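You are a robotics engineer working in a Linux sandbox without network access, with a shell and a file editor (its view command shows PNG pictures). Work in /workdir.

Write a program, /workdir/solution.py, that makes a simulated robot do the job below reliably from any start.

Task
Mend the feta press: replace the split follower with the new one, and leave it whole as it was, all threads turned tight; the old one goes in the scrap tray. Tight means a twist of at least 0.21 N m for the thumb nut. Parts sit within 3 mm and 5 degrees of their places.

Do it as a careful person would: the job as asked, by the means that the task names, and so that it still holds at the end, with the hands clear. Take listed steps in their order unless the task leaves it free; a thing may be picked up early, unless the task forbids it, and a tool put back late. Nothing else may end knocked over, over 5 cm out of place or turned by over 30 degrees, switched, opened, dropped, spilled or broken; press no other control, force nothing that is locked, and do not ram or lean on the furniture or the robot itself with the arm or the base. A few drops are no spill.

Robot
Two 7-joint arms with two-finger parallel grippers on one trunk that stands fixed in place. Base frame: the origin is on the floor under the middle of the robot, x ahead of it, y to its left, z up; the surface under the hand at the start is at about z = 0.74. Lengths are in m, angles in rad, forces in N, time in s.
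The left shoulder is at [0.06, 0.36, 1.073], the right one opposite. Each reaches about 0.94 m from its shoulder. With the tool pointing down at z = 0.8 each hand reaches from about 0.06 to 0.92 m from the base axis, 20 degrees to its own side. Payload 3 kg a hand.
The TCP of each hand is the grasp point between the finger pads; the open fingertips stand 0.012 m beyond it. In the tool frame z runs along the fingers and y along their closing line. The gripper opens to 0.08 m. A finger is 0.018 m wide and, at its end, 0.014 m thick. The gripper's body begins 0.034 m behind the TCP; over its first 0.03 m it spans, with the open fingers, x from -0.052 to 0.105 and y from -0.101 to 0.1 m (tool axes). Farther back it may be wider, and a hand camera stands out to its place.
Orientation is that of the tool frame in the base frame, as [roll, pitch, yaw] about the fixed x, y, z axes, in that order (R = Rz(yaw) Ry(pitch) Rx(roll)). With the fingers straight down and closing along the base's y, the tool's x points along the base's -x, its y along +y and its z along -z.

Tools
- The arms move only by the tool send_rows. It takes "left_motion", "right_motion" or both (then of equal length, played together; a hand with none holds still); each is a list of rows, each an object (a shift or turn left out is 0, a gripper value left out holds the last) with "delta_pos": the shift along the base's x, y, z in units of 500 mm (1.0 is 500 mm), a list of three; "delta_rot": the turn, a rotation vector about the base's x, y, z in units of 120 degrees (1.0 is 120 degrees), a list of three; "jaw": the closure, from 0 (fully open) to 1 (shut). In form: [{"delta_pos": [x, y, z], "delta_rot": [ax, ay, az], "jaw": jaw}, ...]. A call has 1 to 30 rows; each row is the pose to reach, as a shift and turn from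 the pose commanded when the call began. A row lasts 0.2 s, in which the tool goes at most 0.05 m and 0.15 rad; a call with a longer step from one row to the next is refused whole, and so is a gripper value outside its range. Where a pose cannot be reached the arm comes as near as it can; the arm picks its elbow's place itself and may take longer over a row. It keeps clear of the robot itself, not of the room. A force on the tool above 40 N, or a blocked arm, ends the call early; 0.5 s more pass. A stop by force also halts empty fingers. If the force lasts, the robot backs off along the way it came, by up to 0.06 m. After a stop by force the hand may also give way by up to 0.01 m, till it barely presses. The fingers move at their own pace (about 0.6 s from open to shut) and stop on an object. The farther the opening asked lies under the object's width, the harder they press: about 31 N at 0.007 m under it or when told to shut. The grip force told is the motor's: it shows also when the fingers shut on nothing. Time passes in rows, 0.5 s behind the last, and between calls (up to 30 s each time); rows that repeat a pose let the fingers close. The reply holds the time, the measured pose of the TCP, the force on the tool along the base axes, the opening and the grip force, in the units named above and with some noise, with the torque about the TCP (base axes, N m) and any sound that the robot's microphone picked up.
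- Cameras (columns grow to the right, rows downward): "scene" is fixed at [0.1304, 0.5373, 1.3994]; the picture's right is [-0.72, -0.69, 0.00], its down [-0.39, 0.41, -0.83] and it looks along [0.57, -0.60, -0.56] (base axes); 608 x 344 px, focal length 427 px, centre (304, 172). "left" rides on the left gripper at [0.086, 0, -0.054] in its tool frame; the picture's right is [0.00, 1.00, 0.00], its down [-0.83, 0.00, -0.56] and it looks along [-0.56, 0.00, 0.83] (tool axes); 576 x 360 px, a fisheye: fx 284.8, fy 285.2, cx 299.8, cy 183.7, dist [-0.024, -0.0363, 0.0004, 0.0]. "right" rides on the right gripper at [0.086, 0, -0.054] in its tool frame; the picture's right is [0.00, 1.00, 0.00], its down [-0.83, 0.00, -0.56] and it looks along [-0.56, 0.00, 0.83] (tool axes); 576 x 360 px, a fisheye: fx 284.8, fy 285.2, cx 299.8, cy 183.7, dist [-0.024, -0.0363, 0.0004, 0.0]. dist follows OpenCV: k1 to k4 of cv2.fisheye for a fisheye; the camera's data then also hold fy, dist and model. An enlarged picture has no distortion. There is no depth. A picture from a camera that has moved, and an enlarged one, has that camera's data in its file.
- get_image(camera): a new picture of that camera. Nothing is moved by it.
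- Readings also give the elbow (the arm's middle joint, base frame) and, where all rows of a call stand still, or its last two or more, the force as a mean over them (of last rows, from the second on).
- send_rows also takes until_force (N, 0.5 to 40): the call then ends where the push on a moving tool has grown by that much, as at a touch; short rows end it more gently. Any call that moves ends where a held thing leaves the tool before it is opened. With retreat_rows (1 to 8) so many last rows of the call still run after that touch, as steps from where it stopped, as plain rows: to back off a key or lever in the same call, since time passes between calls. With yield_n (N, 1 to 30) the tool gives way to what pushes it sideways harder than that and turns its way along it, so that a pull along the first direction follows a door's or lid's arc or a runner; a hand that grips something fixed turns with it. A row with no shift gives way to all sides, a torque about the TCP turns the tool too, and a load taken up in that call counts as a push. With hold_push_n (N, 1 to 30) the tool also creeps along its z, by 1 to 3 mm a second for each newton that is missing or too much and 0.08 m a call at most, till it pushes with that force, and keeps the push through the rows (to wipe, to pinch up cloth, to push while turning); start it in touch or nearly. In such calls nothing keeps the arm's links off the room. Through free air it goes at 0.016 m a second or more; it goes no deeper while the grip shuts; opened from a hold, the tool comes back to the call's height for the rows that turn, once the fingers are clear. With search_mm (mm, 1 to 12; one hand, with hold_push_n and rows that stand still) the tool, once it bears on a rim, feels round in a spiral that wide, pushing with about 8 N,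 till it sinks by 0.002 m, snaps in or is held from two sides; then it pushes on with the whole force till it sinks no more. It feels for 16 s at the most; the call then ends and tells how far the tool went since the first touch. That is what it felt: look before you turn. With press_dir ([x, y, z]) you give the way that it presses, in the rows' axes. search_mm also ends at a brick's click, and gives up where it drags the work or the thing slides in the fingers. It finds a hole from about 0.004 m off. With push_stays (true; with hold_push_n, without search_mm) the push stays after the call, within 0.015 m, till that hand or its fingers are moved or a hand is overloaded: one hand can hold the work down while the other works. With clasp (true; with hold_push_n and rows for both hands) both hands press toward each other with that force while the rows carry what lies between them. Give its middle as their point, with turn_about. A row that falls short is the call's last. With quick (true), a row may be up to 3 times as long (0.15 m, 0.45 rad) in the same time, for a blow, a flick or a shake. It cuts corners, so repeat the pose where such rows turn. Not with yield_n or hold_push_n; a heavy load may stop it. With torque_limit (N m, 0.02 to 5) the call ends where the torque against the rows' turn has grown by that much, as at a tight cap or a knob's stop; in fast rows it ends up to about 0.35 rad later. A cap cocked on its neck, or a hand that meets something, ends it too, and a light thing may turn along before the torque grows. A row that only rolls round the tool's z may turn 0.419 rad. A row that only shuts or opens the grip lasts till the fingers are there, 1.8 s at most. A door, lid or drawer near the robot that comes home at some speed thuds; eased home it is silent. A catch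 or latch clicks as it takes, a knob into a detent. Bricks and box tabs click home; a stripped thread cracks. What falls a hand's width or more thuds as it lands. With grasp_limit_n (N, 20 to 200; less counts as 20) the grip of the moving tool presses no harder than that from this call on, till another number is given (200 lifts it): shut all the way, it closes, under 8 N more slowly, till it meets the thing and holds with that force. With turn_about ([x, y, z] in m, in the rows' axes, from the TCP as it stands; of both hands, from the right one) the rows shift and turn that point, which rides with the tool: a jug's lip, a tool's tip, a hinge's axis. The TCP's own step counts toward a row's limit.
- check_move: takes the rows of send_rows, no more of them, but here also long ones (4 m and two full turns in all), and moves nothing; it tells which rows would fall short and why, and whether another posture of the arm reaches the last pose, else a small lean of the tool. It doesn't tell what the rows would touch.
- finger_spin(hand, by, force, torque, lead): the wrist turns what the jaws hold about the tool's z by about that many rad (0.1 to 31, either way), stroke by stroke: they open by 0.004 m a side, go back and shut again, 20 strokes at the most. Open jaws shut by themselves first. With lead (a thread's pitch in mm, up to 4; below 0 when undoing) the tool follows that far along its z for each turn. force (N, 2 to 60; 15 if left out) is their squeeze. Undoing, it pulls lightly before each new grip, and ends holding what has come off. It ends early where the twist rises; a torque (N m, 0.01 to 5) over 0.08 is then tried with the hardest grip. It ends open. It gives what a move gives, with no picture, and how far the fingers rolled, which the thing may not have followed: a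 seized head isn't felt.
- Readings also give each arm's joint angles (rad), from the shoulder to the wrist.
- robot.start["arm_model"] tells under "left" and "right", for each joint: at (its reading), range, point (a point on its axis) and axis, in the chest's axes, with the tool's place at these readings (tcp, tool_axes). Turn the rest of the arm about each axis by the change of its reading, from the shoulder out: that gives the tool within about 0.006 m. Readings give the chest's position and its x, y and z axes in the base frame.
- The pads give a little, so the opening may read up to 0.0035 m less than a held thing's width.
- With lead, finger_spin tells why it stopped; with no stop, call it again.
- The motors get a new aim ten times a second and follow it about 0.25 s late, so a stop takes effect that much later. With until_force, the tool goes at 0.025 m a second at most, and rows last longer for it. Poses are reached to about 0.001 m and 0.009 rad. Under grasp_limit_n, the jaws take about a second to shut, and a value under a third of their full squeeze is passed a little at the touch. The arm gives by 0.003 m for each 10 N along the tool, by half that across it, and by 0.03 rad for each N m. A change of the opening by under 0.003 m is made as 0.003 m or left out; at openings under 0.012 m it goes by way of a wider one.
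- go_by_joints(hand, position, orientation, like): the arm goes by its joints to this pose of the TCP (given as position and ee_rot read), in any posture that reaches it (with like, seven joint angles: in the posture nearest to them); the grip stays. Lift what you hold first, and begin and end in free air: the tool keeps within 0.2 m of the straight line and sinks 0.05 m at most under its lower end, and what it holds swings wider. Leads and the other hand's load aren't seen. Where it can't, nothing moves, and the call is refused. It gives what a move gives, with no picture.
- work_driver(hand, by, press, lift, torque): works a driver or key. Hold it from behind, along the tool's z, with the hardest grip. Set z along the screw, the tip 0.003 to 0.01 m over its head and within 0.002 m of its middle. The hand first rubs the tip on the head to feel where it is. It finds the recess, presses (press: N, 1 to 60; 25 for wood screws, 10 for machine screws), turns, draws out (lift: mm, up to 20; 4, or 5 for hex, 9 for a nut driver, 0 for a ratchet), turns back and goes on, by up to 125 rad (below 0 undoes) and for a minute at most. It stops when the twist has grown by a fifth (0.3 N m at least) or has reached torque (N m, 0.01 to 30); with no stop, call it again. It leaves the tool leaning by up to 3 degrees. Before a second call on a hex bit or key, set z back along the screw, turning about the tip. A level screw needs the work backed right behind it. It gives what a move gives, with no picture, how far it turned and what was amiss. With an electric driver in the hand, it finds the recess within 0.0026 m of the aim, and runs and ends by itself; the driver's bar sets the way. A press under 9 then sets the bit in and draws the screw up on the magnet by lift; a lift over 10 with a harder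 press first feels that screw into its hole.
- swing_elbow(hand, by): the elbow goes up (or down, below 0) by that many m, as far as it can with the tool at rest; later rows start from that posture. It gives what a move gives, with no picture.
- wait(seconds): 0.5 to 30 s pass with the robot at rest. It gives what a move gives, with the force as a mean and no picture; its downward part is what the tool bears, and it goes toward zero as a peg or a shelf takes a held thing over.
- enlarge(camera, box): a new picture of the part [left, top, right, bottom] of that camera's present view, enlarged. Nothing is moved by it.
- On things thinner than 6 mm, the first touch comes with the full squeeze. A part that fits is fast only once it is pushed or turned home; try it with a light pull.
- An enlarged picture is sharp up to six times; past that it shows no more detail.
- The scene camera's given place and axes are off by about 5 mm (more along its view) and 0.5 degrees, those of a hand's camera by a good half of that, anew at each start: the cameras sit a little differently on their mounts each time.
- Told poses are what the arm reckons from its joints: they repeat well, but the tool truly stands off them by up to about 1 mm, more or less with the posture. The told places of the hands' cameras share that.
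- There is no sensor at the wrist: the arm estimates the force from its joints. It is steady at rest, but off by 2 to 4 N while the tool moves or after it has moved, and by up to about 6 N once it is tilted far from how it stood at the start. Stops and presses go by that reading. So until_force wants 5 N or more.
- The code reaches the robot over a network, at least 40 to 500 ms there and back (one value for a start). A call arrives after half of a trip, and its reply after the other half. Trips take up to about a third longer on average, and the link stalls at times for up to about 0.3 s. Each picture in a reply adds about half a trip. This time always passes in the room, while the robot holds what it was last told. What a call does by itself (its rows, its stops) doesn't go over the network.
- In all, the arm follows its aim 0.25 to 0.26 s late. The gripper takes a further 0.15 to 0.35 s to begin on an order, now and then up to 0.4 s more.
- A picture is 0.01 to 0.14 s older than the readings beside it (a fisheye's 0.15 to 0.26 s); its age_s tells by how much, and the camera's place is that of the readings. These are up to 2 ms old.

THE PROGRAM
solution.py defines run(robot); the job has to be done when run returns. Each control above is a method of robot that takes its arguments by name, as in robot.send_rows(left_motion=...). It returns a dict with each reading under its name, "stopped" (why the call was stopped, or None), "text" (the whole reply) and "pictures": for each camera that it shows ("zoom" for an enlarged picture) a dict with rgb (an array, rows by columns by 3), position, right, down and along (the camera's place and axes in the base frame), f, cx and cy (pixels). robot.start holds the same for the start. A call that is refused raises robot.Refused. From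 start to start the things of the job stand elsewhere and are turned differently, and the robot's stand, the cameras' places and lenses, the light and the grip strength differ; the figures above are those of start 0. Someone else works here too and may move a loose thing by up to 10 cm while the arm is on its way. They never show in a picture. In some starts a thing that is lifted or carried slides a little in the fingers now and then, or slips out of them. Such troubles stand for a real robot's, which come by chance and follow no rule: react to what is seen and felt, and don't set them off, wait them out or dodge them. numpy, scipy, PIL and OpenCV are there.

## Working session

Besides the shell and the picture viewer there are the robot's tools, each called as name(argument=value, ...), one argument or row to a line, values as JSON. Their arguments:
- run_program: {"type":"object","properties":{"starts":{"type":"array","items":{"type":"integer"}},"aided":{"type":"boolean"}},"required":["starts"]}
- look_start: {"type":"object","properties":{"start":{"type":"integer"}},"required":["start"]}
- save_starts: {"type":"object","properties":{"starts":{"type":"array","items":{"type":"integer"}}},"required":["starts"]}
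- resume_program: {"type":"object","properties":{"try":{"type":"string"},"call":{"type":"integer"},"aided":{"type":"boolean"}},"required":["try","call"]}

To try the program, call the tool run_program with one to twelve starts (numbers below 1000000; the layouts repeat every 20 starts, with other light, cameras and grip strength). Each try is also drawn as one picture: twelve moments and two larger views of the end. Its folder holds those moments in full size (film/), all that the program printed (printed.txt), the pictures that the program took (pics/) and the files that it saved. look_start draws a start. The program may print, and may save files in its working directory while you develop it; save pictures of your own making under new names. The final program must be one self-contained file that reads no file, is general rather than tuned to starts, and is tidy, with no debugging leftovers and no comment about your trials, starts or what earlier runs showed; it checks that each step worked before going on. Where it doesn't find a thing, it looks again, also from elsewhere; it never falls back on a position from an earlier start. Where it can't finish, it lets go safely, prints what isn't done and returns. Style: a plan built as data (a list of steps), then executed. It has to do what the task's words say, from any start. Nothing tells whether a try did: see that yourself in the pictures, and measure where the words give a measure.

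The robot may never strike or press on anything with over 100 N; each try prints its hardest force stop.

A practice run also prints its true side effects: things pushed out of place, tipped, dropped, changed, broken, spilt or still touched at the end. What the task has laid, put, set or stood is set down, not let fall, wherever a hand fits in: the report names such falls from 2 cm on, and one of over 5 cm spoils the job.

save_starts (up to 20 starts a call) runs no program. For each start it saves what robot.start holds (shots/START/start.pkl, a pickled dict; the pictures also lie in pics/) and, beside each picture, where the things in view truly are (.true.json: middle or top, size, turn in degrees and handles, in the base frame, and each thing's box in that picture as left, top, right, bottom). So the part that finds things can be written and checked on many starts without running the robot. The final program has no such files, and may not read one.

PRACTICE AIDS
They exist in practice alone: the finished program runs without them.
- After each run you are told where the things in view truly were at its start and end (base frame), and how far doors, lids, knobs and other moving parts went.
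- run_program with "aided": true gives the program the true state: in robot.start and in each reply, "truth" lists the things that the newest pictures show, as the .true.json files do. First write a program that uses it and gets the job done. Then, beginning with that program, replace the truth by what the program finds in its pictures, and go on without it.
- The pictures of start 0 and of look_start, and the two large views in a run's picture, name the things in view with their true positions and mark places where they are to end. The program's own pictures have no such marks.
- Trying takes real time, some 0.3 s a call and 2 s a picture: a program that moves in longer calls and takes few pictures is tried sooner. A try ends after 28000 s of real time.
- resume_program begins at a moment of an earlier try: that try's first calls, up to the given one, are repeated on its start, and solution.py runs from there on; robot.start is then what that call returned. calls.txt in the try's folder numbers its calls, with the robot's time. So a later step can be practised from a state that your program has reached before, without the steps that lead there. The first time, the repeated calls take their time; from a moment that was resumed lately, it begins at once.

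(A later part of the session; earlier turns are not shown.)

View /workdir/v/right0.png

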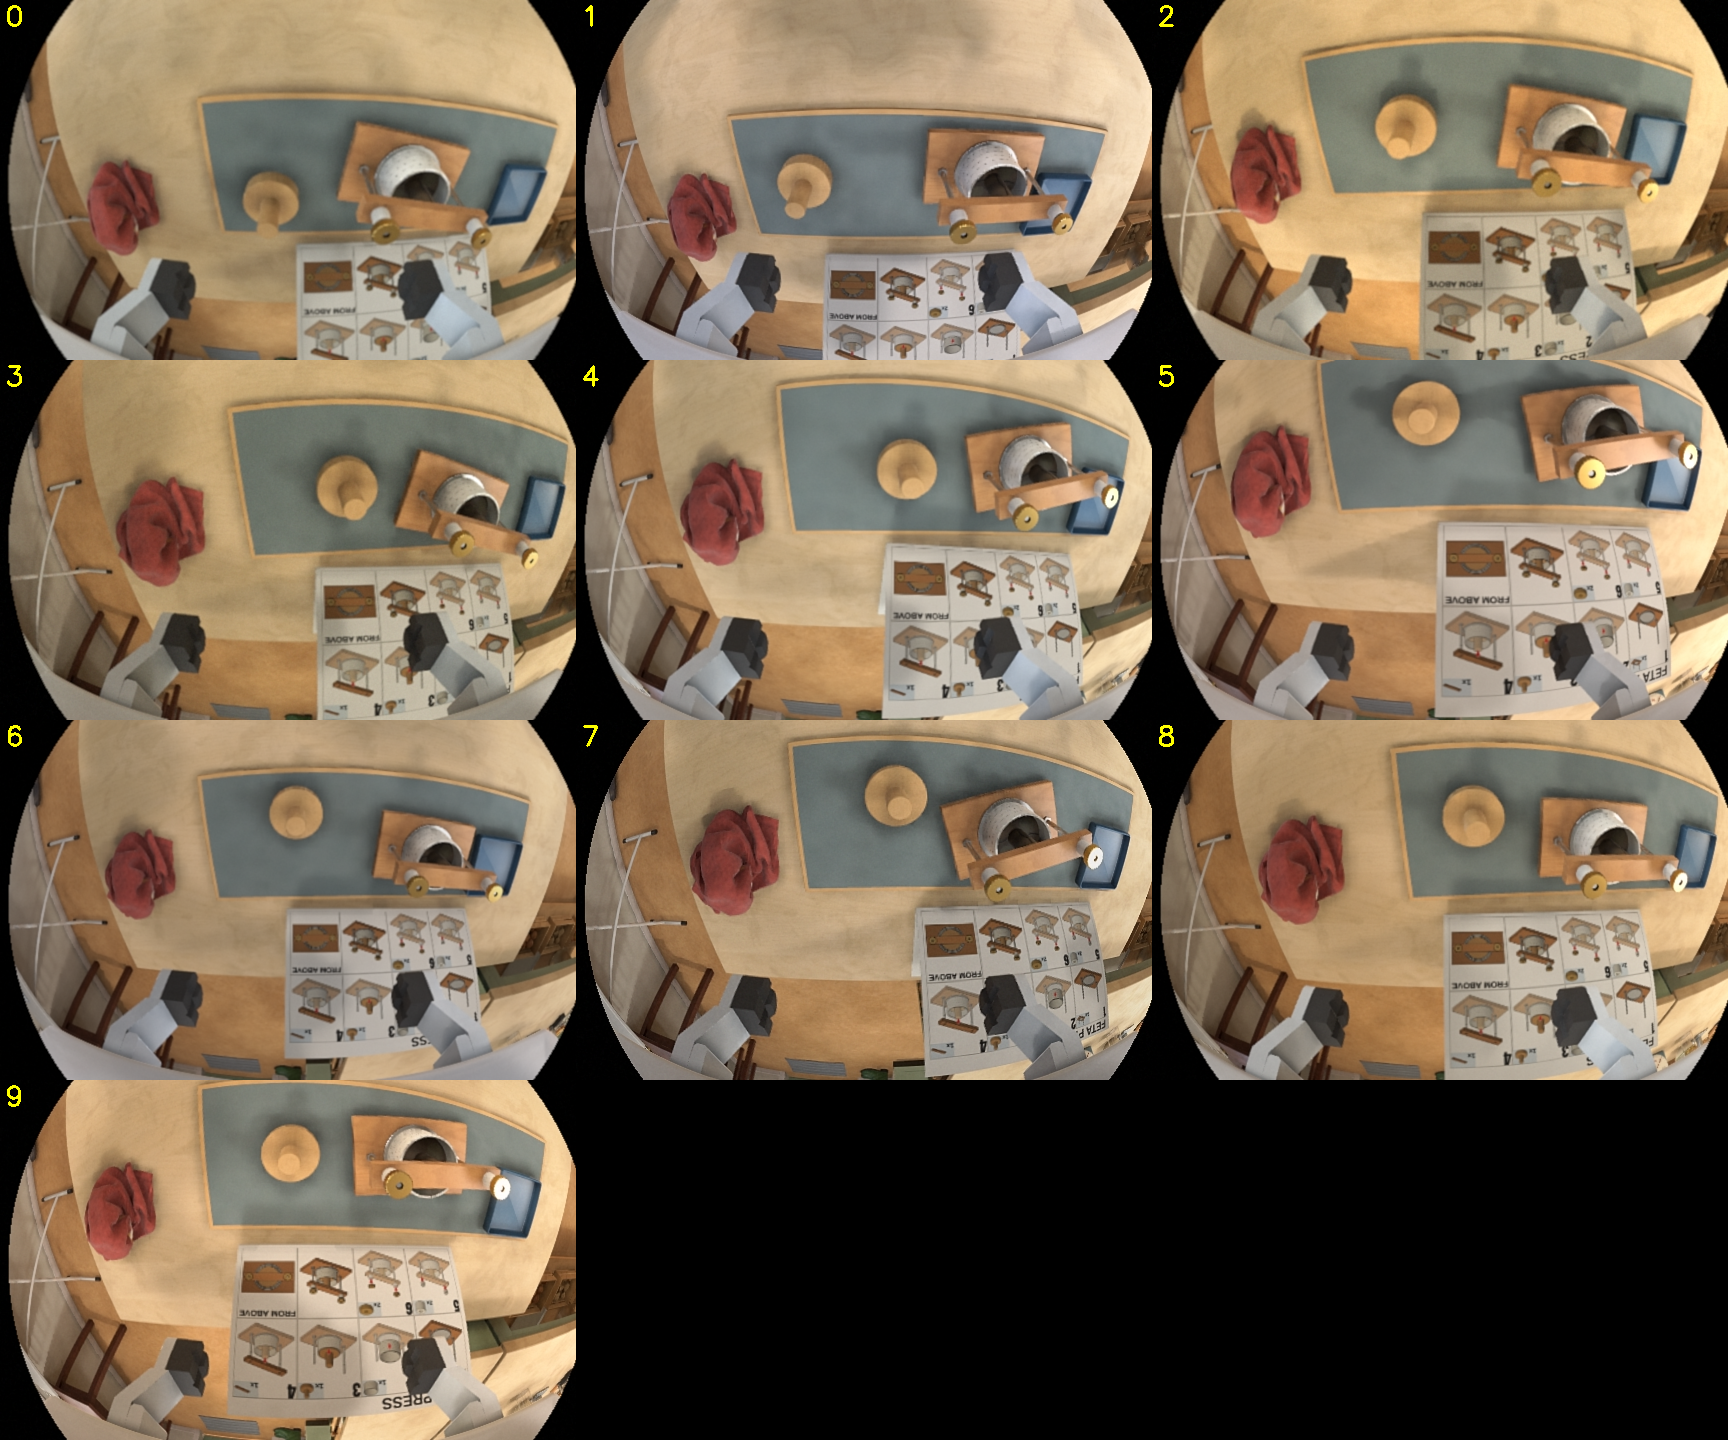

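```bash
cd /workdir; cat > lib.py <<'E'
import numpy as np, cv2, pickle
from scipy.spatial.transform import Rotation as Rot

def down(yaw=0.0, lean=0.0):
    return Rot.from_euler('z', yaw) * Rot.from_euler('y', lean) * Rot.from_euler('xyz', [np.pi, 0, np.pi])

class Bot:
    def __init__(s, robot):
        s.r = robot; s.last = robot.start; s.n=0
    def pos(s,h): return np.array(s.last[h+'_position'])
    def rot(s,h): return Rot.from_euler('xyz', s.last[h+'_ee_rot'])
    def call(s, name, **kw):
        out = getattr(s.r, name)(**kw)
        if 'left_position' in out: s.last = out
        return out
    def move(s,h,p=None,R=None,jaw=None,step=0.04,hold=0,**kw):
        p0,R0=s.pos(h),s.rot(h)
        d=np.zeros(3) if p is None else np.array(p)-p0
        w=np.zeros(3) if R is None else (R*R0.inv()).as_rotvec()
        n=int(max(1,np.ceil(np.linalg.norm(d)/step),np.ceil(np.linalg.norm(w)/0.14)))
        n=min(n,30-hold)
        rows=[]
        for i in list(range(1,n+1))+[n]*hold:
            row={'delta_pos':list(d*i/n/0.5),'delta_rot':list(w*i/n/np.radians(120))}
            if jaw is not None: row['jaw']=jaw
            rows.append(row)
        return s.call('send_rows',**{h+'_motion':rows},**kw)
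    def snap(s,cam,name,box=None):
        o = s.r.get_image(camera=cam) if box is None else s.r.enlarge(camera=cam,box=box)
        pic=o['pictures'][cam if box is None else 'zoom']
        pickle.dump((pic,{k:v for k,v in s.last.items() if k not in('pictures',)},o.get('truth')),open(f'{name}.pkl','wb'))
        cv2.imwrite(f'{name}.png',pic['rgb'][:,:,::-1])
        return pic

def project(pic,P):
    P=np.asarray(P,float)-pic['position']
    x,y,z=P@pic['right'],P@pic['down'],P@pic['along']
    if pic.get('model')=='fisheye':
        r=np.hypot(x,y); th=np.arctan2(r,z); k=pic['dist']
        td=th*(1+k[0]*th**2+k[1]*th**4+k[2]*th**6+k[3]*th**8)
        sc=td/np.maximum(r,1e-9)
        return np.stack([pic['cx']+pic['f']*x*sc,pic['cy']+pic['fy']*y*sc],-1)
    return np.stack([pic['cx']+pic['f']*x/z,pic['cy']+pic.get('fy',pic['f'])*y/z],-1)
E
cat lib.py > solution.py; cat >> solution.py <<'E'

def run(robot):
    b=Bot(robot)
    T={t['name']:t for t in robot.start['truth']}
    print(robot.start['truth'])
    c=np.array(T['press base']['centre'])
    o=b.move('left',[0.5,0.4,1.15],down())
    print(o['text']); print(o['pictures'].keys())
    o=b.move('right',[0.62,0.0,1.10],down(0,-0.5))
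    print(o['text'])
    p=b.snap('right','a')
    u=project(p,[0.9,0,0.873]); print(u)
    z=b.snap('right','leaf',[int(u[0]-170),int(u[1]-110),int(u[0]+170),int(u[1]+100)])
    print({k:v if k!='rgb' else v.shape for k,v in z.items()})
    b.snap('right','leafa',[int(u[0]-160),int(u[1]-100),int(u[0]),int(u[1]+100)])
    b.snap('right','leafb',[int(u[0]),int(u[1]-100),int(u[0]+160),int(u[1]+100)])
    o=b.move('right',[c[0]-0.03,c[1],0.98],down(-0.17))
    p=b.snap('right','b')
    for i,t in enumerate([t for t in robot.start['truth'] if t['name']=='thumb nut']):
        u=project(p,t['centre']); 
        z=b.snap('right',f'nut{i}',[int(u[0]-48),int(u[1]-30),int(u[0]+48),int(u[1]+30)])
        print({k:v if k!='rgb' else v.shape for k,v in z.items()})
    o=b.move('right',[c[0]-0.13,c[1],0.90],down(-0.17,-0.5))
    p=b.snap('right','c')
    u=project(p,c); 
    z=b.snap('right',f'side',[int(u[0]-140),int(u[1]-90),int(u[0]+140),int(u[1]+90)])
    for i,t in enumerate([t for t in robot.start['truth'] if t['name']=='thumb nut']):
        u=project(p,np.array(t['centre'])-[0,0,0.015]); 
        z=b.snap('right',f'nuts{i}',[int(u[0]-60),int(u[1]-50),int(u[0]+60),int(u[1]+50)])
E
```

```text
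(no output)
```

run_program(
  starts=[0],
  aided=true,
)

```text
start 0: the program ran to its end; ended at 11 s after 15 calls; force stops 0; side effects: none; picture: runs/002_start0/film.png
truly, at the start (base frame, m): press base middle [0.636, -0.04, 0.828], turned -100.0 degrees; cheese hoop middle [0.636, -0.04, 0.799], turned -100.0 degrees; new follower middle [0.684, -0.253, 0.794], turned 167.0 degrees; crossbar middle [0.636, -0.04, 0.867], turned -100.0 degrees; nylon spacer middle [0.649, 0.034, 0.885], turned -100.0 degrees; nylon spacer middle [0.624, -0.114, 0.885], turned -100.0 degrees; thumb nut middle [0.649, 0.034, 0.903], turned -100.0 degrees; thumb nut middle [0.624, -0.114, 0.903], turned -100.0 degrees; split follower middle [0.636, -0.04, 0.814], turned -100.0 degrees; feta scrap top [0.687, 0.25, 0.753], turned -90.0 degrees; scrap tray middle [0.687, 0.25, 0.761], turned -90.0 degrees; press board middle [0.648, -0.005, 0.744], turned -90.0 degrees; press leaflet middle [0.901, -0.003, 0.873], turned -89.0 degrees
truly, at the end (base frame, m): press base middle [0.636, -0.04, 0.828], turned -100.0 degrees; cheese hoop middle [0.636, -0.04, 0.799], turned -100.0 degrees; new follower middle [0.684, -0.253, 0.794], turned 167.0 degrees; crossbar middle [0.636, -0.04, 0.867], turned -100.0 degrees; nylon spacer middle [0.649, 0.034, 0.885], turned -100.0 degrees; nylon spacer middle [0.624, -0.114, 0.885], turned -100.0 degrees; thumb nut middle [0.649, 0.034, 0.903], turned -100.0 degrees; thumb nut middle [0.624, -0.114, 0.903], turned -100.0 degrees; split follower middle [0.636, -0.04, 0.814], turned -100.0 degrees; feta scrap top [0.687, 0.25, 0.753], turned -90.0 degrees; press board middle [0.648, -0.005, 0.744],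 turned -90.0 degrees; scrap tray middle [0.687, 0.25, 0.761], turned -90.0 degrees; press leaflet middle [0.901, -0.003, 0.873], turned -89.0 degrees
.901, -0.003, 0.873], 'size': [0.42, 0.193, 0.265], 'yaw': -89.0, 'tilt': 0, 'foot_top_z': [0.74, 1.005]}]
time: 2.0
left_position: [0.4995, 0.4002, 1.1498]
left_ee_rot: [-3.141, 0.002, 3.14]
left_force: [-1.1, -0.2, -1.2]
left_wrist_torque: [-0.17, 0.13, 0.11]
left_grip_width: 0.0801
left_grip_force: 0.1
left_joint angles: [0.016, -0.374, -0.094, 2.257, -0.035, 1.255, -0.063]
left_elbow: [0.0212, 0.3679, 1.397]
right_position: [0.4952, -0.2095, 1.072]
right_ee_rot: [3.142, -0.002, 3.142]
right_force: [0.4, 0.2, -0.9]
right_wrist_torque: [0.07, 0.08, -0.06]
right_grip_width: 0.0801
right_grip_force: 0.1
right_joint angles: [0.194, -0.262, 0.133, 2.353, 0.04, 1.049, 0.302]
right_elbow: [0.0551, -0.3501, 1.3992]
left joints allow a turn about the tool's z of: [4.538, -2.269]
chest position: [0.0004, -0.0002, 1.0731]
chest axes: [[1.0, 0.0, -0.0002], [0.0, 1.0, 0.0001], [0.0002, -0.0001, 1.0]]
dict_keys([])
time: 4.2
left_position: [0.4998, 0.3999, 1.1501]
left_ee_rot: [3.14, 0.0, 3.141]
left_force: [1.1, 0.5, -1.7]
left_wrist_torque: [-0.3, 0.25, 0.06]
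left_grip_width: 0.0801
left_grip_force: 0.0
left_joint angles: [0.016, -0.37, -0.093, 2.253, -0.037, 1.257, -0.059]
left_elbow: [0.0222, 0.3677, 1.397]
right_position: [0.6199, 0.001, 1.1006]
right_ee_rot: [3.141, 0.497, 3.136]
right_force: [0.1, 0.8, -0.3]
right_wrist_torque: [0.2, -0.09, -0.14]
right_grip_width: 0.0801
right_grip_force: 0.1
right_joint angles: [0.311, 0.168, 0.319, 1.916, -0.52, 0.716, 0.956]
right_elbow: [0.1761, -0.2958, 1.372]
right joints allow a turn about the tool's z of: [1.047, -4.712]
chest position: [0.0001, -0.0001, 1.0731]
chest axes: [[1.0, 0.0, 0.0], [0.0, 1.0, 0.0], [0.0, 0.0, 1.0]]
[300.39570232 162.08011494]
{'position': array([5.1990e-01, 1.0000e-04, 1.1066e+00]), 'right': array([0.0043, 1.    , 0.001 ]), 'down': array([ 0.4573, -0.0028,  0.8893]), 'along': array([ 0.8893, -0.0034, -0.4573]), 'f': 371.1, 'cx': 287.4, 'cy': 338.0, 'age_s': 0.222, 'rgb': (576, 576, 3)}
{'position': array([ 0.5218, -0.0275,  1.0342]), 'right': array([0.1631, 0.9866, 0.0023]), 'down': array([ 0.8132, -0.1358,  0.5659]), 'along': array([ 0.5586, -0.0904, -0.8245]), 'f': 1299.3, 'cx': -352.4, 'cy': 118.8, 'age_s': 0.207, 'rgb': (576, 576, 3)}
{'position': array([ 0.5218, -0.0276,  1.0342]), 'right': array([0.1631, 0.9866, 0.0023]), 'down': array([ 0.8131, -0.1358,  0.5661]), 'along': array([ 0.5588, -0.0905, -0.8243]), 'f': 1381.3, 'cx': 870.7, 'cy': 113.6, 'age_s': 0.227, 'rgb': (576, 576, 3)}
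```

```bash
cd /workdir/runs/002_start0; ls -R; cat calls.txt; python3 -c "
import cv2,numpy as np
ims=[cv2.imread(n+'.png') for n in ['leaf','leafa','leafb','nut0','nut1','side','nuts0','nuts1']]
print([i.shape for i in ims])
ims=[cv2.resize(i,(576,576)) for i in ims]
ims=[i[::-1,::-1] for i in ims]
cv2.imwrite('/workdir/v/a.png',np.hstack(ims[:3]))
cv2.imwrite('/workdir/v/b.png',np.vstack([np.hstack(ims[3:6]),np.hstack(ims[6:]+[cv2.resize(cv2.imread('b.png'),(576,576))])]))
"
```

```text
.:
a.pkl
a.png
b.pkl
b.png
c.pkl
c.png
calls.txt
film
film.png
leaf.pkl
leaf.png
leafa.pkl
leafa.png
leafb.pkl
leafb.png
nut0.pkl
nut0.png
nut1.pkl
nut1.png
nuts0.pkl
nuts0.png
nuts1.pkl
nuts1.png
pics
printed.txt
side.pkl
side.png
solution.py

./film:
00_0s.png
01_0s.png
02_5s.png
03_5s.png
04_5s.png
05_5s.png
06_10s.png
07_10s.png
08_10s.png
09_10s.png
10_11s.png
11_11s.png

./pics:
000_left.json
000_left.png
000_right.json
000_right.png
000_scene.json
000_scene.png
003_right.json
003_right.png
004_zoom.json
004_zoom.png
005_zoom.json
005_zoom.png
007_zoom.json
007_zoom.png
009_right.json
009_right.png
010_zoom.json
010_zoom.png
011_zoom.json
011_zoom.png
013_right.json
013_right.png
014_zoom.json
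014_zoom.png
016_zoom.json
016_zoom.png
017_zoom.json
017_zoom.png
1 2.0 s send_rows
2 4.2 s send_rows
3 4.4 s get_image
4 4.7 s enlarge
5 5.0 s enlarge
6 5.4 s enlarge
7 7.1 s send_rows
8 7.3 s get_image
9 7.6 s enlarge
10 8.0 s enlarge
11 9.7 s send_rows
12 9.9 s get_image
13 10.1 s enlarge
14 10.4 s enlarge
15 10.7 s enlarge
[(576, 576, 3), (576, 576, 3), (576, 576, 3), (576, 576, 3), (576, 576, 3), (576, 576, 3), (576, 576, 3), (576, 576, 3)]
```

View /workdir/v/a.png

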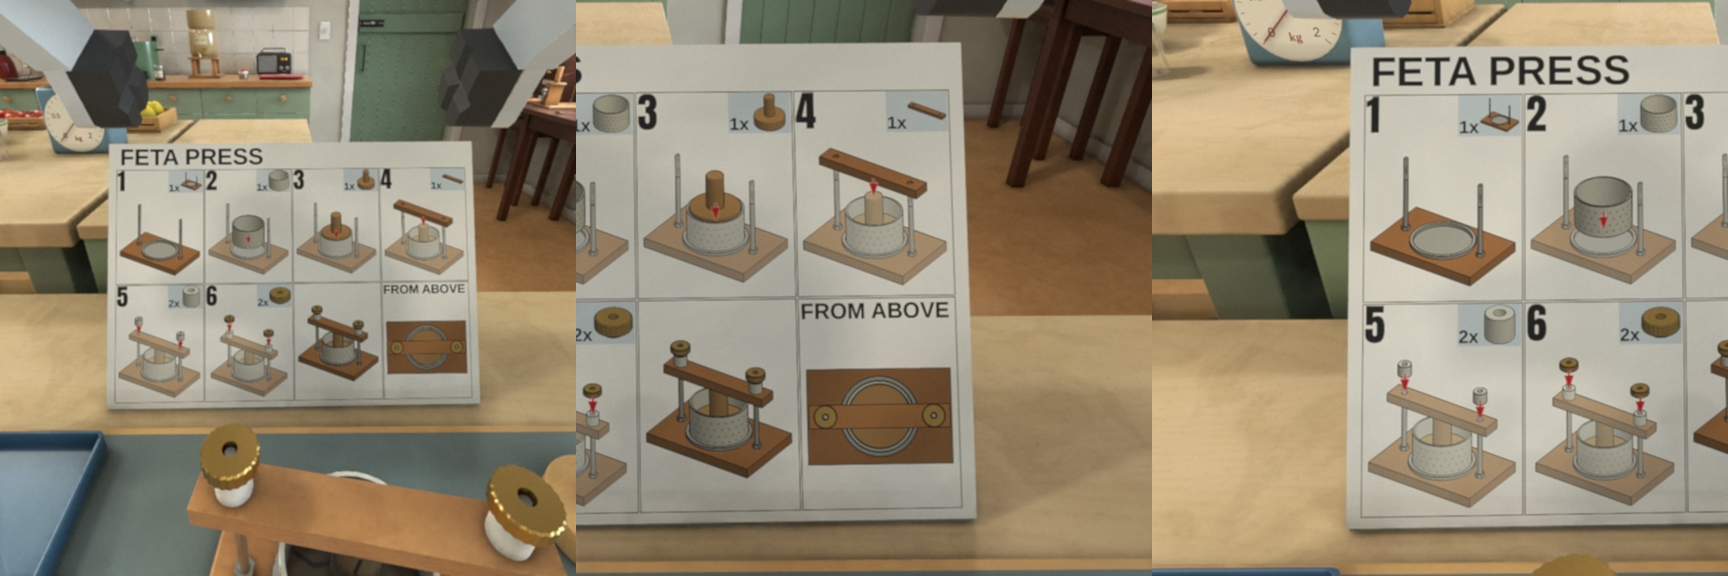

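View /workdir/v/b.png

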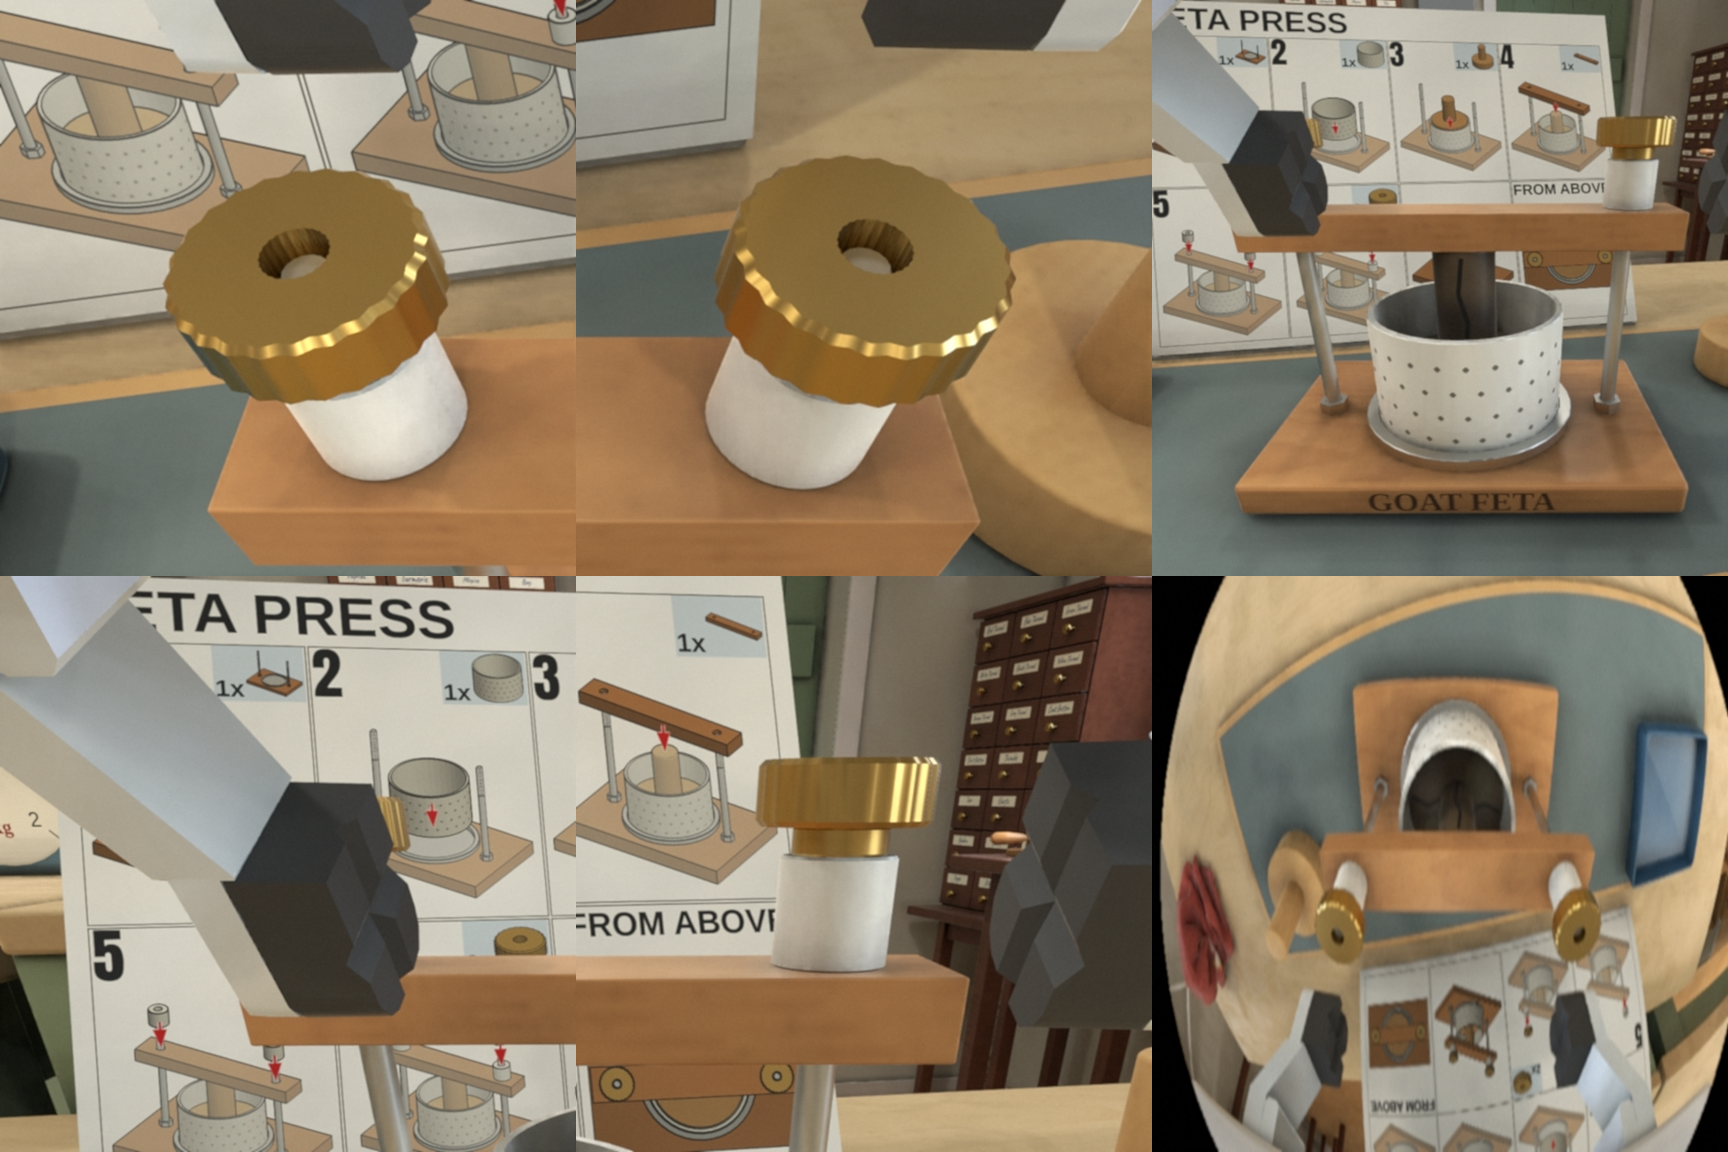

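```bash
cd /workdir; cat >> lib.py <<'E'

def brief(o,h,tag=''):
    keep=[l for l in o['text'].split('\n') if not any(l.startswith(k) for k in ('left_','right_','chest','time','truth'))]
    print(tag,'t',o['time'],'p',o[h+'_position'],'r',o[h+'_ee_rot'],'F',o[h+'_force'],'T',o[h+'_wrist_torque'],'w',o[h+'_grip_width'],o[h+'_grip_force'],'stop',o['stopped'],'|',' / '.join(keep))
def tru(o,*names):
    print('   truth',[(t['name'],t.get('centre'),t.get('yaw'),t.get('tilt')) for t in o.get('truth',[]) if t['name'] in names])
E
cat lib.py > solution.py; cat >> solution.py <<'E'

def run(robot):
    b=Bot(robot)
    T={t['name']:t for t in robot.start['truth']}
    nuts=sorted([np.array(t['centre']) for t in robot.start['truth'] if t['name']=='thumb nut'],key=lambda c:c[1])
    n=nuts[0]; h='right'
    o=b.move('left',[0.5,0.4,1.15],down())
    o=b.move(h,[n[0],n[1],0.95],down(),jaw=0.35); brief(o,h,'above')
    o=b.move(h,[n[0],n[1],0.909],down(),step=0.01,hold=2); brief(o,h,'at')
    p=b.snap(h,'at'); u=project(p,n); b.snap(h,'atz',[int(u[0]-80),int(u[1]-80),int(u[0]+80),int(u[1]+80)])
    o=b.move(h,jaw=1,hold=4); brief(o,h,'shut')
    p=b.snap(h,'shutz',[int(u[0]-80),int(u[1]-80),int(u[0]+80),int(u[1]+80)])
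    for i in range(4):
        o=b.call('finger_spin',hand=h,by=-31,force=30,torque=1.0,lead=-1.25); brief(o,h,'spin'); print(o.keys())
        g=robot.get_image(camera='scene'); tru(g,'thumb nut','press base','nylon spacer')
        p=b.snap(h,f'spin{i}',[int(u[0]-80),int(u[1]-80),int(u[0]+80),int(u[1]+80)])
        if o[h+'_grip_force']>3: break
    o=b.move(h,b.pos(h)+[0,0,0.03],step=0.005); brief(o,h,'lift')
    g=robot.get_image(camera='scene'); tru(g,'thumb nut','press base','nylon spacer')
    p=b.snap(h,f'lift',[int(u[0]-100),int(u[1]-130),int(u[0]+100),int(u[1]+70)])
E
```

```text
(no output)
```

run_program(
  starts=[0],
  aided=true,
)

```text
start 0: the program crashed; ended at 7 s after 5 calls; force stops 0; side effects: none; picture: runs/003_start0/film.png
truly, at the start (base frame, m): press base middle [0.636, -0.04, 0.828], turned -100.0 degrees; cheese hoop middle [0.636, -0.04, 0.799], turned -100.0 degrees; new follower middle [0.684, -0.253, 0.794], turned 167.0 degrees; crossbar middle [0.636, -0.04, 0.867], turned -100.0 degrees; nylon spacer middle [0.649, 0.034, 0.885], turned -100.0 degrees; nylon spacer middle [0.624, -0.114, 0.885], turned -100.0 degrees; thumb nut middle [0.649, 0.034, 0.903], turned -100.0 degrees; thumb nut middle [0.624, -0.114, 0.903], turned -100.0 degrees; split follower middle [0.636, -0.04, 0.814], turned -100.0 degrees; feta scrap top [0.687, 0.25, 0.753], turned -90.0 degrees; scrap tray middle [0.687, 0.25, 0.761], turned -90.0 degrees; press board middle [0.648, -0.005, 0.744], turned -90.0 degrees; press leaflet middle [0.901, -0.003, 0.873], turned -89.0 degrees
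truly, at the end (base frame, m): press base middle [0.636, -0.04, 0.828], turned -100.0 degrees; cheese hoop middle [0.636, -0.04, 0.799], turned -100.0 degrees; new follower middle [0.684, -0.253, 0.794], turned 167.0 degrees; crossbar middle [0.636, -0.04, 0.867], turned -100.0 degrees; nylon spacer middle [0.649, 0.034, 0.885], turned -100.0 degrees; nylon spacer middle [0.624, -0.114, 0.885], turned -100.0 degrees; thumb nut middle [0.649, 0.034, 0.903], turned -100.0 degrees; thumb nut middle [0.624, -0.114, 0.903], turned -100.0 degrees; split follower middle [0.636, -0.04, 0.814], turned -100.0 degrees; feta scrap top [0.687, 0.25, 0.753], turned -90.0 degrees; press board middle [0.648, -0.005, 0.744], turned -90.0 degrees; press leaflet middle [0.901, -0.003, 0.873], turned -89.0 degrees; scrap tray middle [0.687, 0.25, 0.761], turned -90.0 degrees
above t 4.0 p [0.6232, -0.1137, 0.9503] r [-3.14, -0.004, 3.141] F [0.6, 1.5, 0.3] T [0.02, 0.08, -0.02] w 0.0519 0.1 stop None | right joints allow a turn about the tool's z of: [1.745, -4.538]
at t 6.1 p [0.6242, -0.1145, 0.9086] r [3.136, 0.005, 3.142] F [0.1, 0.2, -1.1] T [0.07, 0.01, 0.02] w 0.0519 0.0 stop None | right joints allow a turn about the tool's z of: [1.745, -4.712]
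Traceback (most recent call last):
  File "solution.py", line 59, in run
    p=b.snap(h,'at'); u=project(p,n); b.snap(h,'atz',[int(u[0]-80),int(u[1]-80),int(u[0]+80),int(u[1]+80)])
                                      ~~~~~~^^^^^^^^^^^^^^^^^^^^^^^^^^^^^^^^^^^^^^^^^^^^^^^^^^^^^^^^^^^^^^^
  File "solution.py", line 29, in snap
    o = s.r.get_image(camera=cam) if box is None else s.r.enlarge(camera=cam,box=box)
                                                      ~~~~~~~~~~~^^^^^^^^^^^^^^^^^^^^
Refused: 364 is not a number from 0 to 360
```

```bash
cd /workdir; python3 - <<'E'
s=open('lib.py').read()
s=s.replace("        o = s.r.get_image(camera=cam) if box is None","        if box is not None: box=[max(0,box[0]),max(0,box[1]),min(576,box[2]),min(360,box[3])]\n        o = s.r.get_image(camera=cam) if box is None")
old=open('lib.py').read()
sol=open('solution.py').read().replace(old,s)
open('lib.py','w').write(s); open('solution.py','w').write(sol)
E
```

```text
(no output)
```

run_program(
  starts=[0],
  aided=true,
)

```text
start 0: the program ran to its end; ended at 189 s after 19 calls; force stops 0; side effects: feta nut is still touched; picture: runs/004_start0/film.png
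truly, at the start (base frame, m): press base middle [0.636, -0.04, 0.828], turned -100.0 degrees; cheese hoop middle [0.636, -0.04, 0.799], turned -100.0 degrees; new follower middle [0.684, -0.253, 0.794], turned 167.0 degrees; crossbar middle [0.636, -0.04, 0.867], turned -100.0 degrees; nylon spacer middle [0.649, 0.034, 0.885], turned -100.0 degrees; nylon spacer middle [0.624, -0.114, 0.885], turned -100.0 degrees; thumb nut middle [0.649, 0.034, 0.903], turned -100.0 degrees; thumb nut middle [0.624, -0.114, 0.903], turned -100.0 degrees; split follower middle [0.636, -0.04, 0.814], turned -100.0 degrees; feta scrap top [0.687, 0.25, 0.753], turned -90.0 degrees; scrap tray middle [0.687, 0.25, 0.761], turned -90.0 degrees; press board middle [0.648, -0.005, 0.744], turned -90.0 degrees; press leaflet middle [0.901, -0.003, 0.873], turned -89.0 degrees
truly, at the end (base frame, m): press base middle [0.636, -0.04, 0.828], turned -100.0 degrees; cheese hoop middle [0.636, -0.04, 0.799], turned -100.0 degrees; new follower middle [0.684, -0.253, 0.794], turned 167.0 degrees; crossbar middle [0.636, -0.04, 0.867], turned -100.0 degrees; nylon spacer middle [0.649, 0.034, 0.885], turned -100.0 degrees; nylon spacer middle [0.623, -0.114, 0.885], turned -69.0 degrees; thumb nut middle [0.649, 0.034, 0.903], turned -100.0 degrees; thumb nut middle [0.623, -0.113, 0.945], turned -51.0 degrees; split follower middle [0.636, -0.04, 0.814], turned -100.0 degrees; feta scrap top [0.687, 0.25, 0.753], turned -90.0 degrees; press board middle [0.648, -0.005, 0.744], turned -90.0 degrees; press leaflet middle [0.901, -0.003, 0.873], turned -89.0 degrees; scrap tray middle [0.687, 0.25, 0.761], turned -90.0 degrees
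6, -0.04, 0.828], -100.0, 0), ('nylon spacer', [0.649, 0.034, 0.885], -100.0, 0), ('nylon spacer', [0.623, -0.114, 0.885], -69.0, 0), ('thumb nut', [0.649, 0.034, 0.903], -100.0, 0), ('thumb nut', [0.623, -0.114, 0.906], 138.0, 0)]
spin t 140.0 p [0.6228, -0.1135, 0.9153] r [3.133, 0.011, 1.061] F [0.0, -0.7, 0.3] T [0.12, 0.14, 0.1] w 0.0453 0.1 stop None | fingers rolled: -12.392 / strokes: 5
dict_keys(['stopped', 'text', 'time', 'left_position', 'left_ee_rot', 'left_force', 'left_mean force', 'left_wrist_torque', 'left_grip_width', 'left_grip_force', 'left_joint angles', 'left_elbow', 'right_position', 'right_ee_rot', 'right_force', 'right_mean force', 'right_wrist_torque', 'right_grip_width', 'right_grip_force', 'right_joint angles', 'right_elbow', 'chest position', 'chest axes', 'fingers rolled', 'strokes', 'truth', 'pictures'])
   truth [('press base', [0.636, -0.04, 0.828], -100.0, 0), ('nylon spacer', [0.649, 0.034, 0.885], -100.0, 0), ('nylon spacer', [0.623, -0.114, 0.885], -69.0, 0), ('thumb nut', [0.649, 0.034, 0.903], -100.0, 0), ('thumb nut', [0.623, -0.114, 0.909], 128.0, 0)]
spin t 185.8 p [0.6221, -0.1139, 0.9217] r [3.14, -0.003, 1.07] F [0.3, 0.3, 0.4] T [0.18, 0.21, -0.08] w 0.0294 31.3 stop it has come off its thread and is still held | fingers rolled: -9.425 / strokes: 4 / stopped: it has come off its thread and is still held
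dict_keys(['stopped', 'text', 'time', 'left_position', 'left_ee_rot', 'left_force', 'left_wrist_torque', 'left_grip_width', 'left_grip_force', 'left_joint angles', 'left_elbow', 'right_position', 'right_ee_rot', 'right_force', 'right_wrist_torque', 'right_grip_width', 'right_grip_force', 'right_joint angles', 'right_elbow', 'chest position', 'chest axes', 'fingers rolled', 'strokes', 'truth', 'pictures'])
   truth [('press base', [0.636, -0.04, 0.828], -100.0, 0), ('nylon spacer', [0.649, 0.034, 0.885], -100.0, 0), ('nylon spacer', [0.623, -0.114, 0.885], -69.0, 0), ('thumb nut', [0.649, 0.034, 0.903], -100.0, 0), ('thumb nut', [0.623, -0.114, 0.915], -51.0, 1)]
lift t 188.4 p [0.6223, -0.1135, 0.9521] r [3.14, -0.003, 1.07] F [-0.5, 0.7, -0.2] T [0.05, -0.13, 0.07] w 0.0294 31.0 stop None | right joints allow a turn about the tool's z of: [5.934, -0.349]
   truth [('press base', [0.636, -0.04, 0.828], -100.0, 0), ('nylon spacer', [0.649, 0.034, 0.885], -100.0, 0), ('nylon spacer', [0.623, -0.114, 0.885], -69.0, 0), ('thumb nut', [0.649, 0.034, 0.903], -100.0, 0), ('thumb nut', [0.623, -0.114, 0.945], -51.0, 1)]
```

```bash
cd /workdir/runs/004_start0; grep -v dict_keys printed.txt | cut -c1-330; cat > /workdir/m.py <<'E'
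import sys,cv2,numpy as np
out=sys.argv[1]; cols=int(sys.argv[2]); sz=int(sys.argv[3])
ims=[]
for n in sys.argv[4:]:
    i=cv2.imread(n)
    s=sz/i.shape[1]
    i=cv2.resize(i,None,fx=s,fy=s,interpolation=cv2.INTER_AREA if s<1 else cv2.INTER_CUBIC)
    cv2.putText(i,n.split('/')[-1][:-4],(4,16),0,0.55,(0,255,255),1)
    ims.append(i)
H=max(i.shape[0] for i in ims)
ims=[cv2.copyMakeBorder(i,0,H-i.shape[0],0,sz-i.shape[1],0) for i in ims]
while len(ims)%cols: ims.append(ims[0]*0)
cv2.imwrite('/workdir/v/'+out+'.png',np.vstack([np.hstack(ims[i:i+cols]) for i in range(0,len(ims),cols)]))
E
python3 /workdir/m.py a 3 500 at.png atz.png shutz.png spin0.png spin3.png lift.png
```

```text
above t 4.0 p [0.6235, -0.114, 0.9504] r [-3.14, -0.004, 3.141] F [0.5, 1.5, 0.5] T [0.04, 0.08, -0.02] w 0.0519 0.1 stop None | right joints allow a turn about the tool's z of: [1.745, -4.538]
at t 6.1 p [0.6242, -0.1139, 0.9085] r [3.136, 0.005, 3.141] F [0.0, 0.7, -0.8] T [0.11, -0.05, 0.03] w 0.0519 0.0 stop None | right joints allow a turn about the tool's z of: [1.745, -4.712]
shut t 8.8 p [0.6243, -0.1135, 0.9087] r [3.136, 0.005, -3.14] F [0.0, 2.4, -0.6] T [0.14, -0.01, 0.08] w 0.0309 30.7 stop None | right joints allow a turn about the tool's z of: [1.745, -4.712]
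spin t 76.8 p [0.6228, -0.114, 0.9117] r [-3.128, 0.004, 1.225] F [0.6, 0.2, 0.3] T [0.07, 0.09, -0.1] w 0.0483 0.0 stop None | fingers rolled: -16.93 / strokes: 6
   truth [('press base', [0.636, -0.04, 0.828], -100.0, 0), ('nylon spacer', [0.649, 0.034, 0.885], -100.0, 0), ('nylon spacer', [0.623, -0.114, 0.885], -69.0, 0), ('thumb nut', [0.649, 0.034, 0.903], -100.0, 0), ('thumb nut', [0.623, -0.114, 0.906], 138.0, 0)]
spin t 140.0 p [0.6228, -0.1135, 0.9153] r [3.133, 0.011, 1.061] F [0.0, -0.7, 0.3] T [0.12, 0.14, 0.1] w 0.0453 0.1 stop None | fingers rolled: -12.392 / strokes: 5
   truth [('press base', [0.636, -0.04, 0.828], -100.0, 0), ('nylon spacer', [0.649, 0.034, 0.885], -100.0, 0), ('nylon spacer', [0.623, -0.114, 0.885], -69.0, 0), ('thumb nut', [0.649, 0.034, 0.903], -100.0, 0), ('thumb nut', [0.623, -0.114, 0.909], 128.0, 0)]
spin t 185.8 p [0.6221, -0.1139, 0.9217] r [3.14, -0.003, 1.07] F [0.3, 0.3, 0.4] T [0.18, 0.21, -0.08] w 0.0294 31.3 stop it has come off its thread and is still held | fingers rolled: -9.425 / strokes: 4 / stopped: it has come off its thread and is still held
   truth [('press base', [0.636, -0.04, 0.828], -100.0, 0), ('nylon spacer', [0.649, 0.034, 0.885], -100.0, 0), ('nylon spacer', [0.623, -0.114, 0.885], -69.0, 0), ('thumb nut', [0.649, 0.034, 0.903], -100.0, 0), ('thumb nut', [0.623, -0.114, 0.915], -51.0, 1)]
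lift t 188.4 p [0.6223, -0.1135, 0.9521] r [3.14, -0.003, 1.07] F [-0.5, 0.7, -0.2] T [0.05, -0.13, 0.07] w 0.0294 31.0 stop None | right joints allow a turn about the tool's z of: [5.934, -0.349]
   truth [('press base', [0.636, -0.04, 0.828], -100.0, 0), ('nylon spacer', [0.649, 0.034, 0.885], -100.0, 0), ('nylon spacer', [0.623, -0.114, 0.885], -69.0, 0), ('thumb nut', [0.649, 0.034, 0.903], -100.0, 0), ('thumb nut', [0.623, -0.114, 0.945], -51.0, 1)][ WARN:0@0.058] global loadsave.cpp:275 findDecoder imread_('spin3.png'): can't open/read file: check file path/integrity
Traceback (most recent call last):
  File "/workdir/m.py", line 6, in <module>
    s=sz/i.shape[1]
         ^^^^^^^
AttributeError: 'NoneType' object has no attribute 'shape'
```

View /workdir/v/a.png

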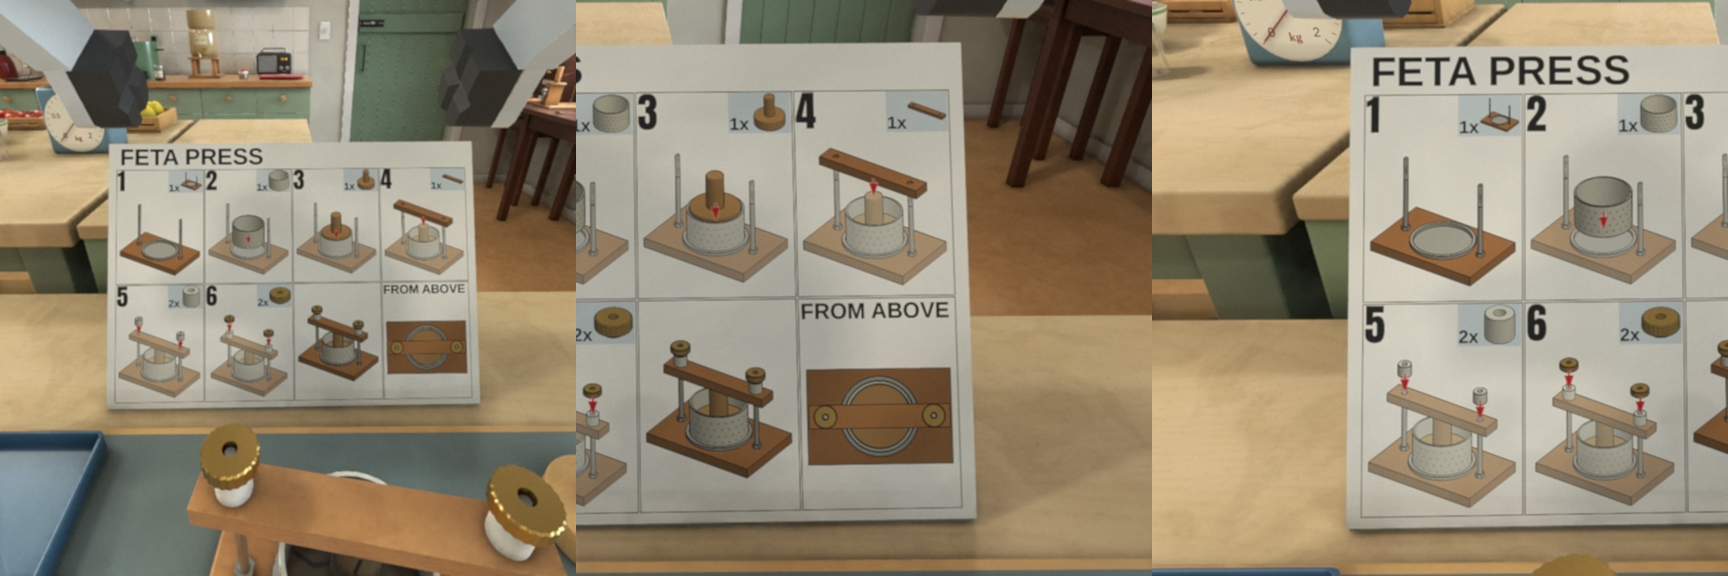

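```bash
cd /workdir/runs/004_start0; python3 /workdir/m.py a 3 500 at.png atz.png shutz.png spin0.png spin2.png lift.png
```

```text
(no output)
```

View /workdir/v/a.png

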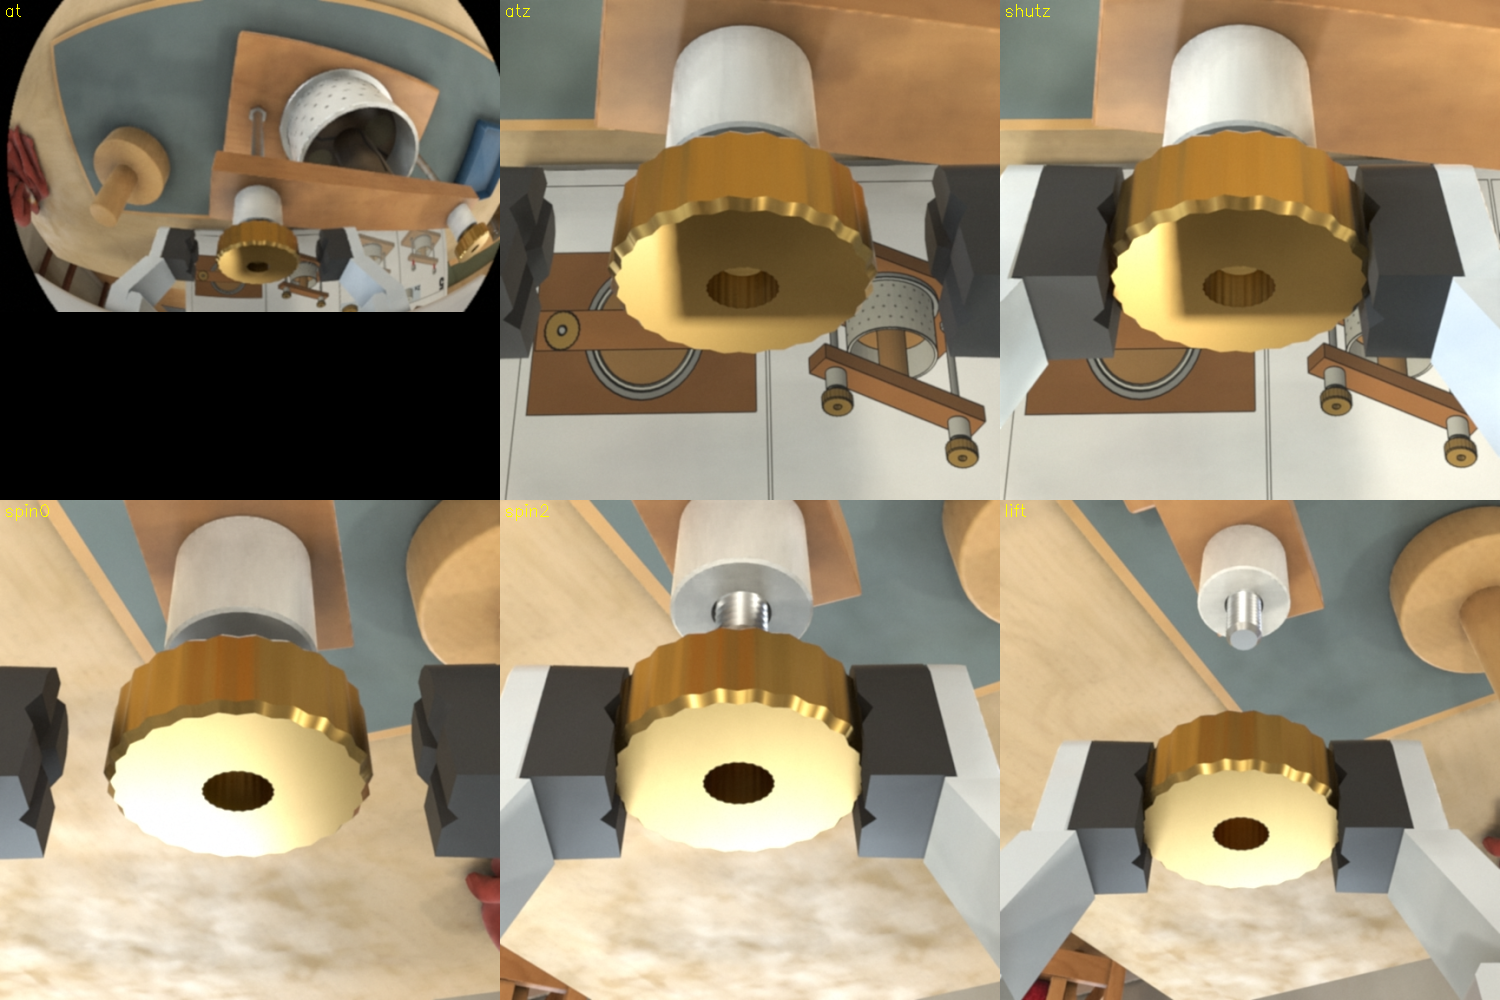

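```bash
cd /workdir; cat lib.py > solution.py; cat >> solution.py <<'E'

def run(robot):
    b=Bot(robot); h='right'
    box=[215,200,375,360]
    o=b.move(h,[0.6226,-0.1138,0.927],step=0.01,hold=2); brief(o,h,'above')
    o=b.move(h,[0.6226,-0.1138,0.912],step=0.001,until_force=6); brief(o,h,'touch')
    g=robot.get_image(camera='scene'); tru(g,'thumb nut','press base')
    b.snap(h,'touch',box)
    for i in range(5):
        o=b.call('finger_spin',hand=h,by=31,force=20,torque=0.3,lead=1.25); brief(o,h,'spin')
        g=robot.get_image(camera='scene'); tru(g,'thumb nut','press base')
        p=b.snap(h,f'spin{i}',box)
        if o['stopped']: break
    o=b.move(h,b.pos(h)+[0,0,0.03],step=0.005); brief(o,h,'lift')
E
```

```text
(no output)
```

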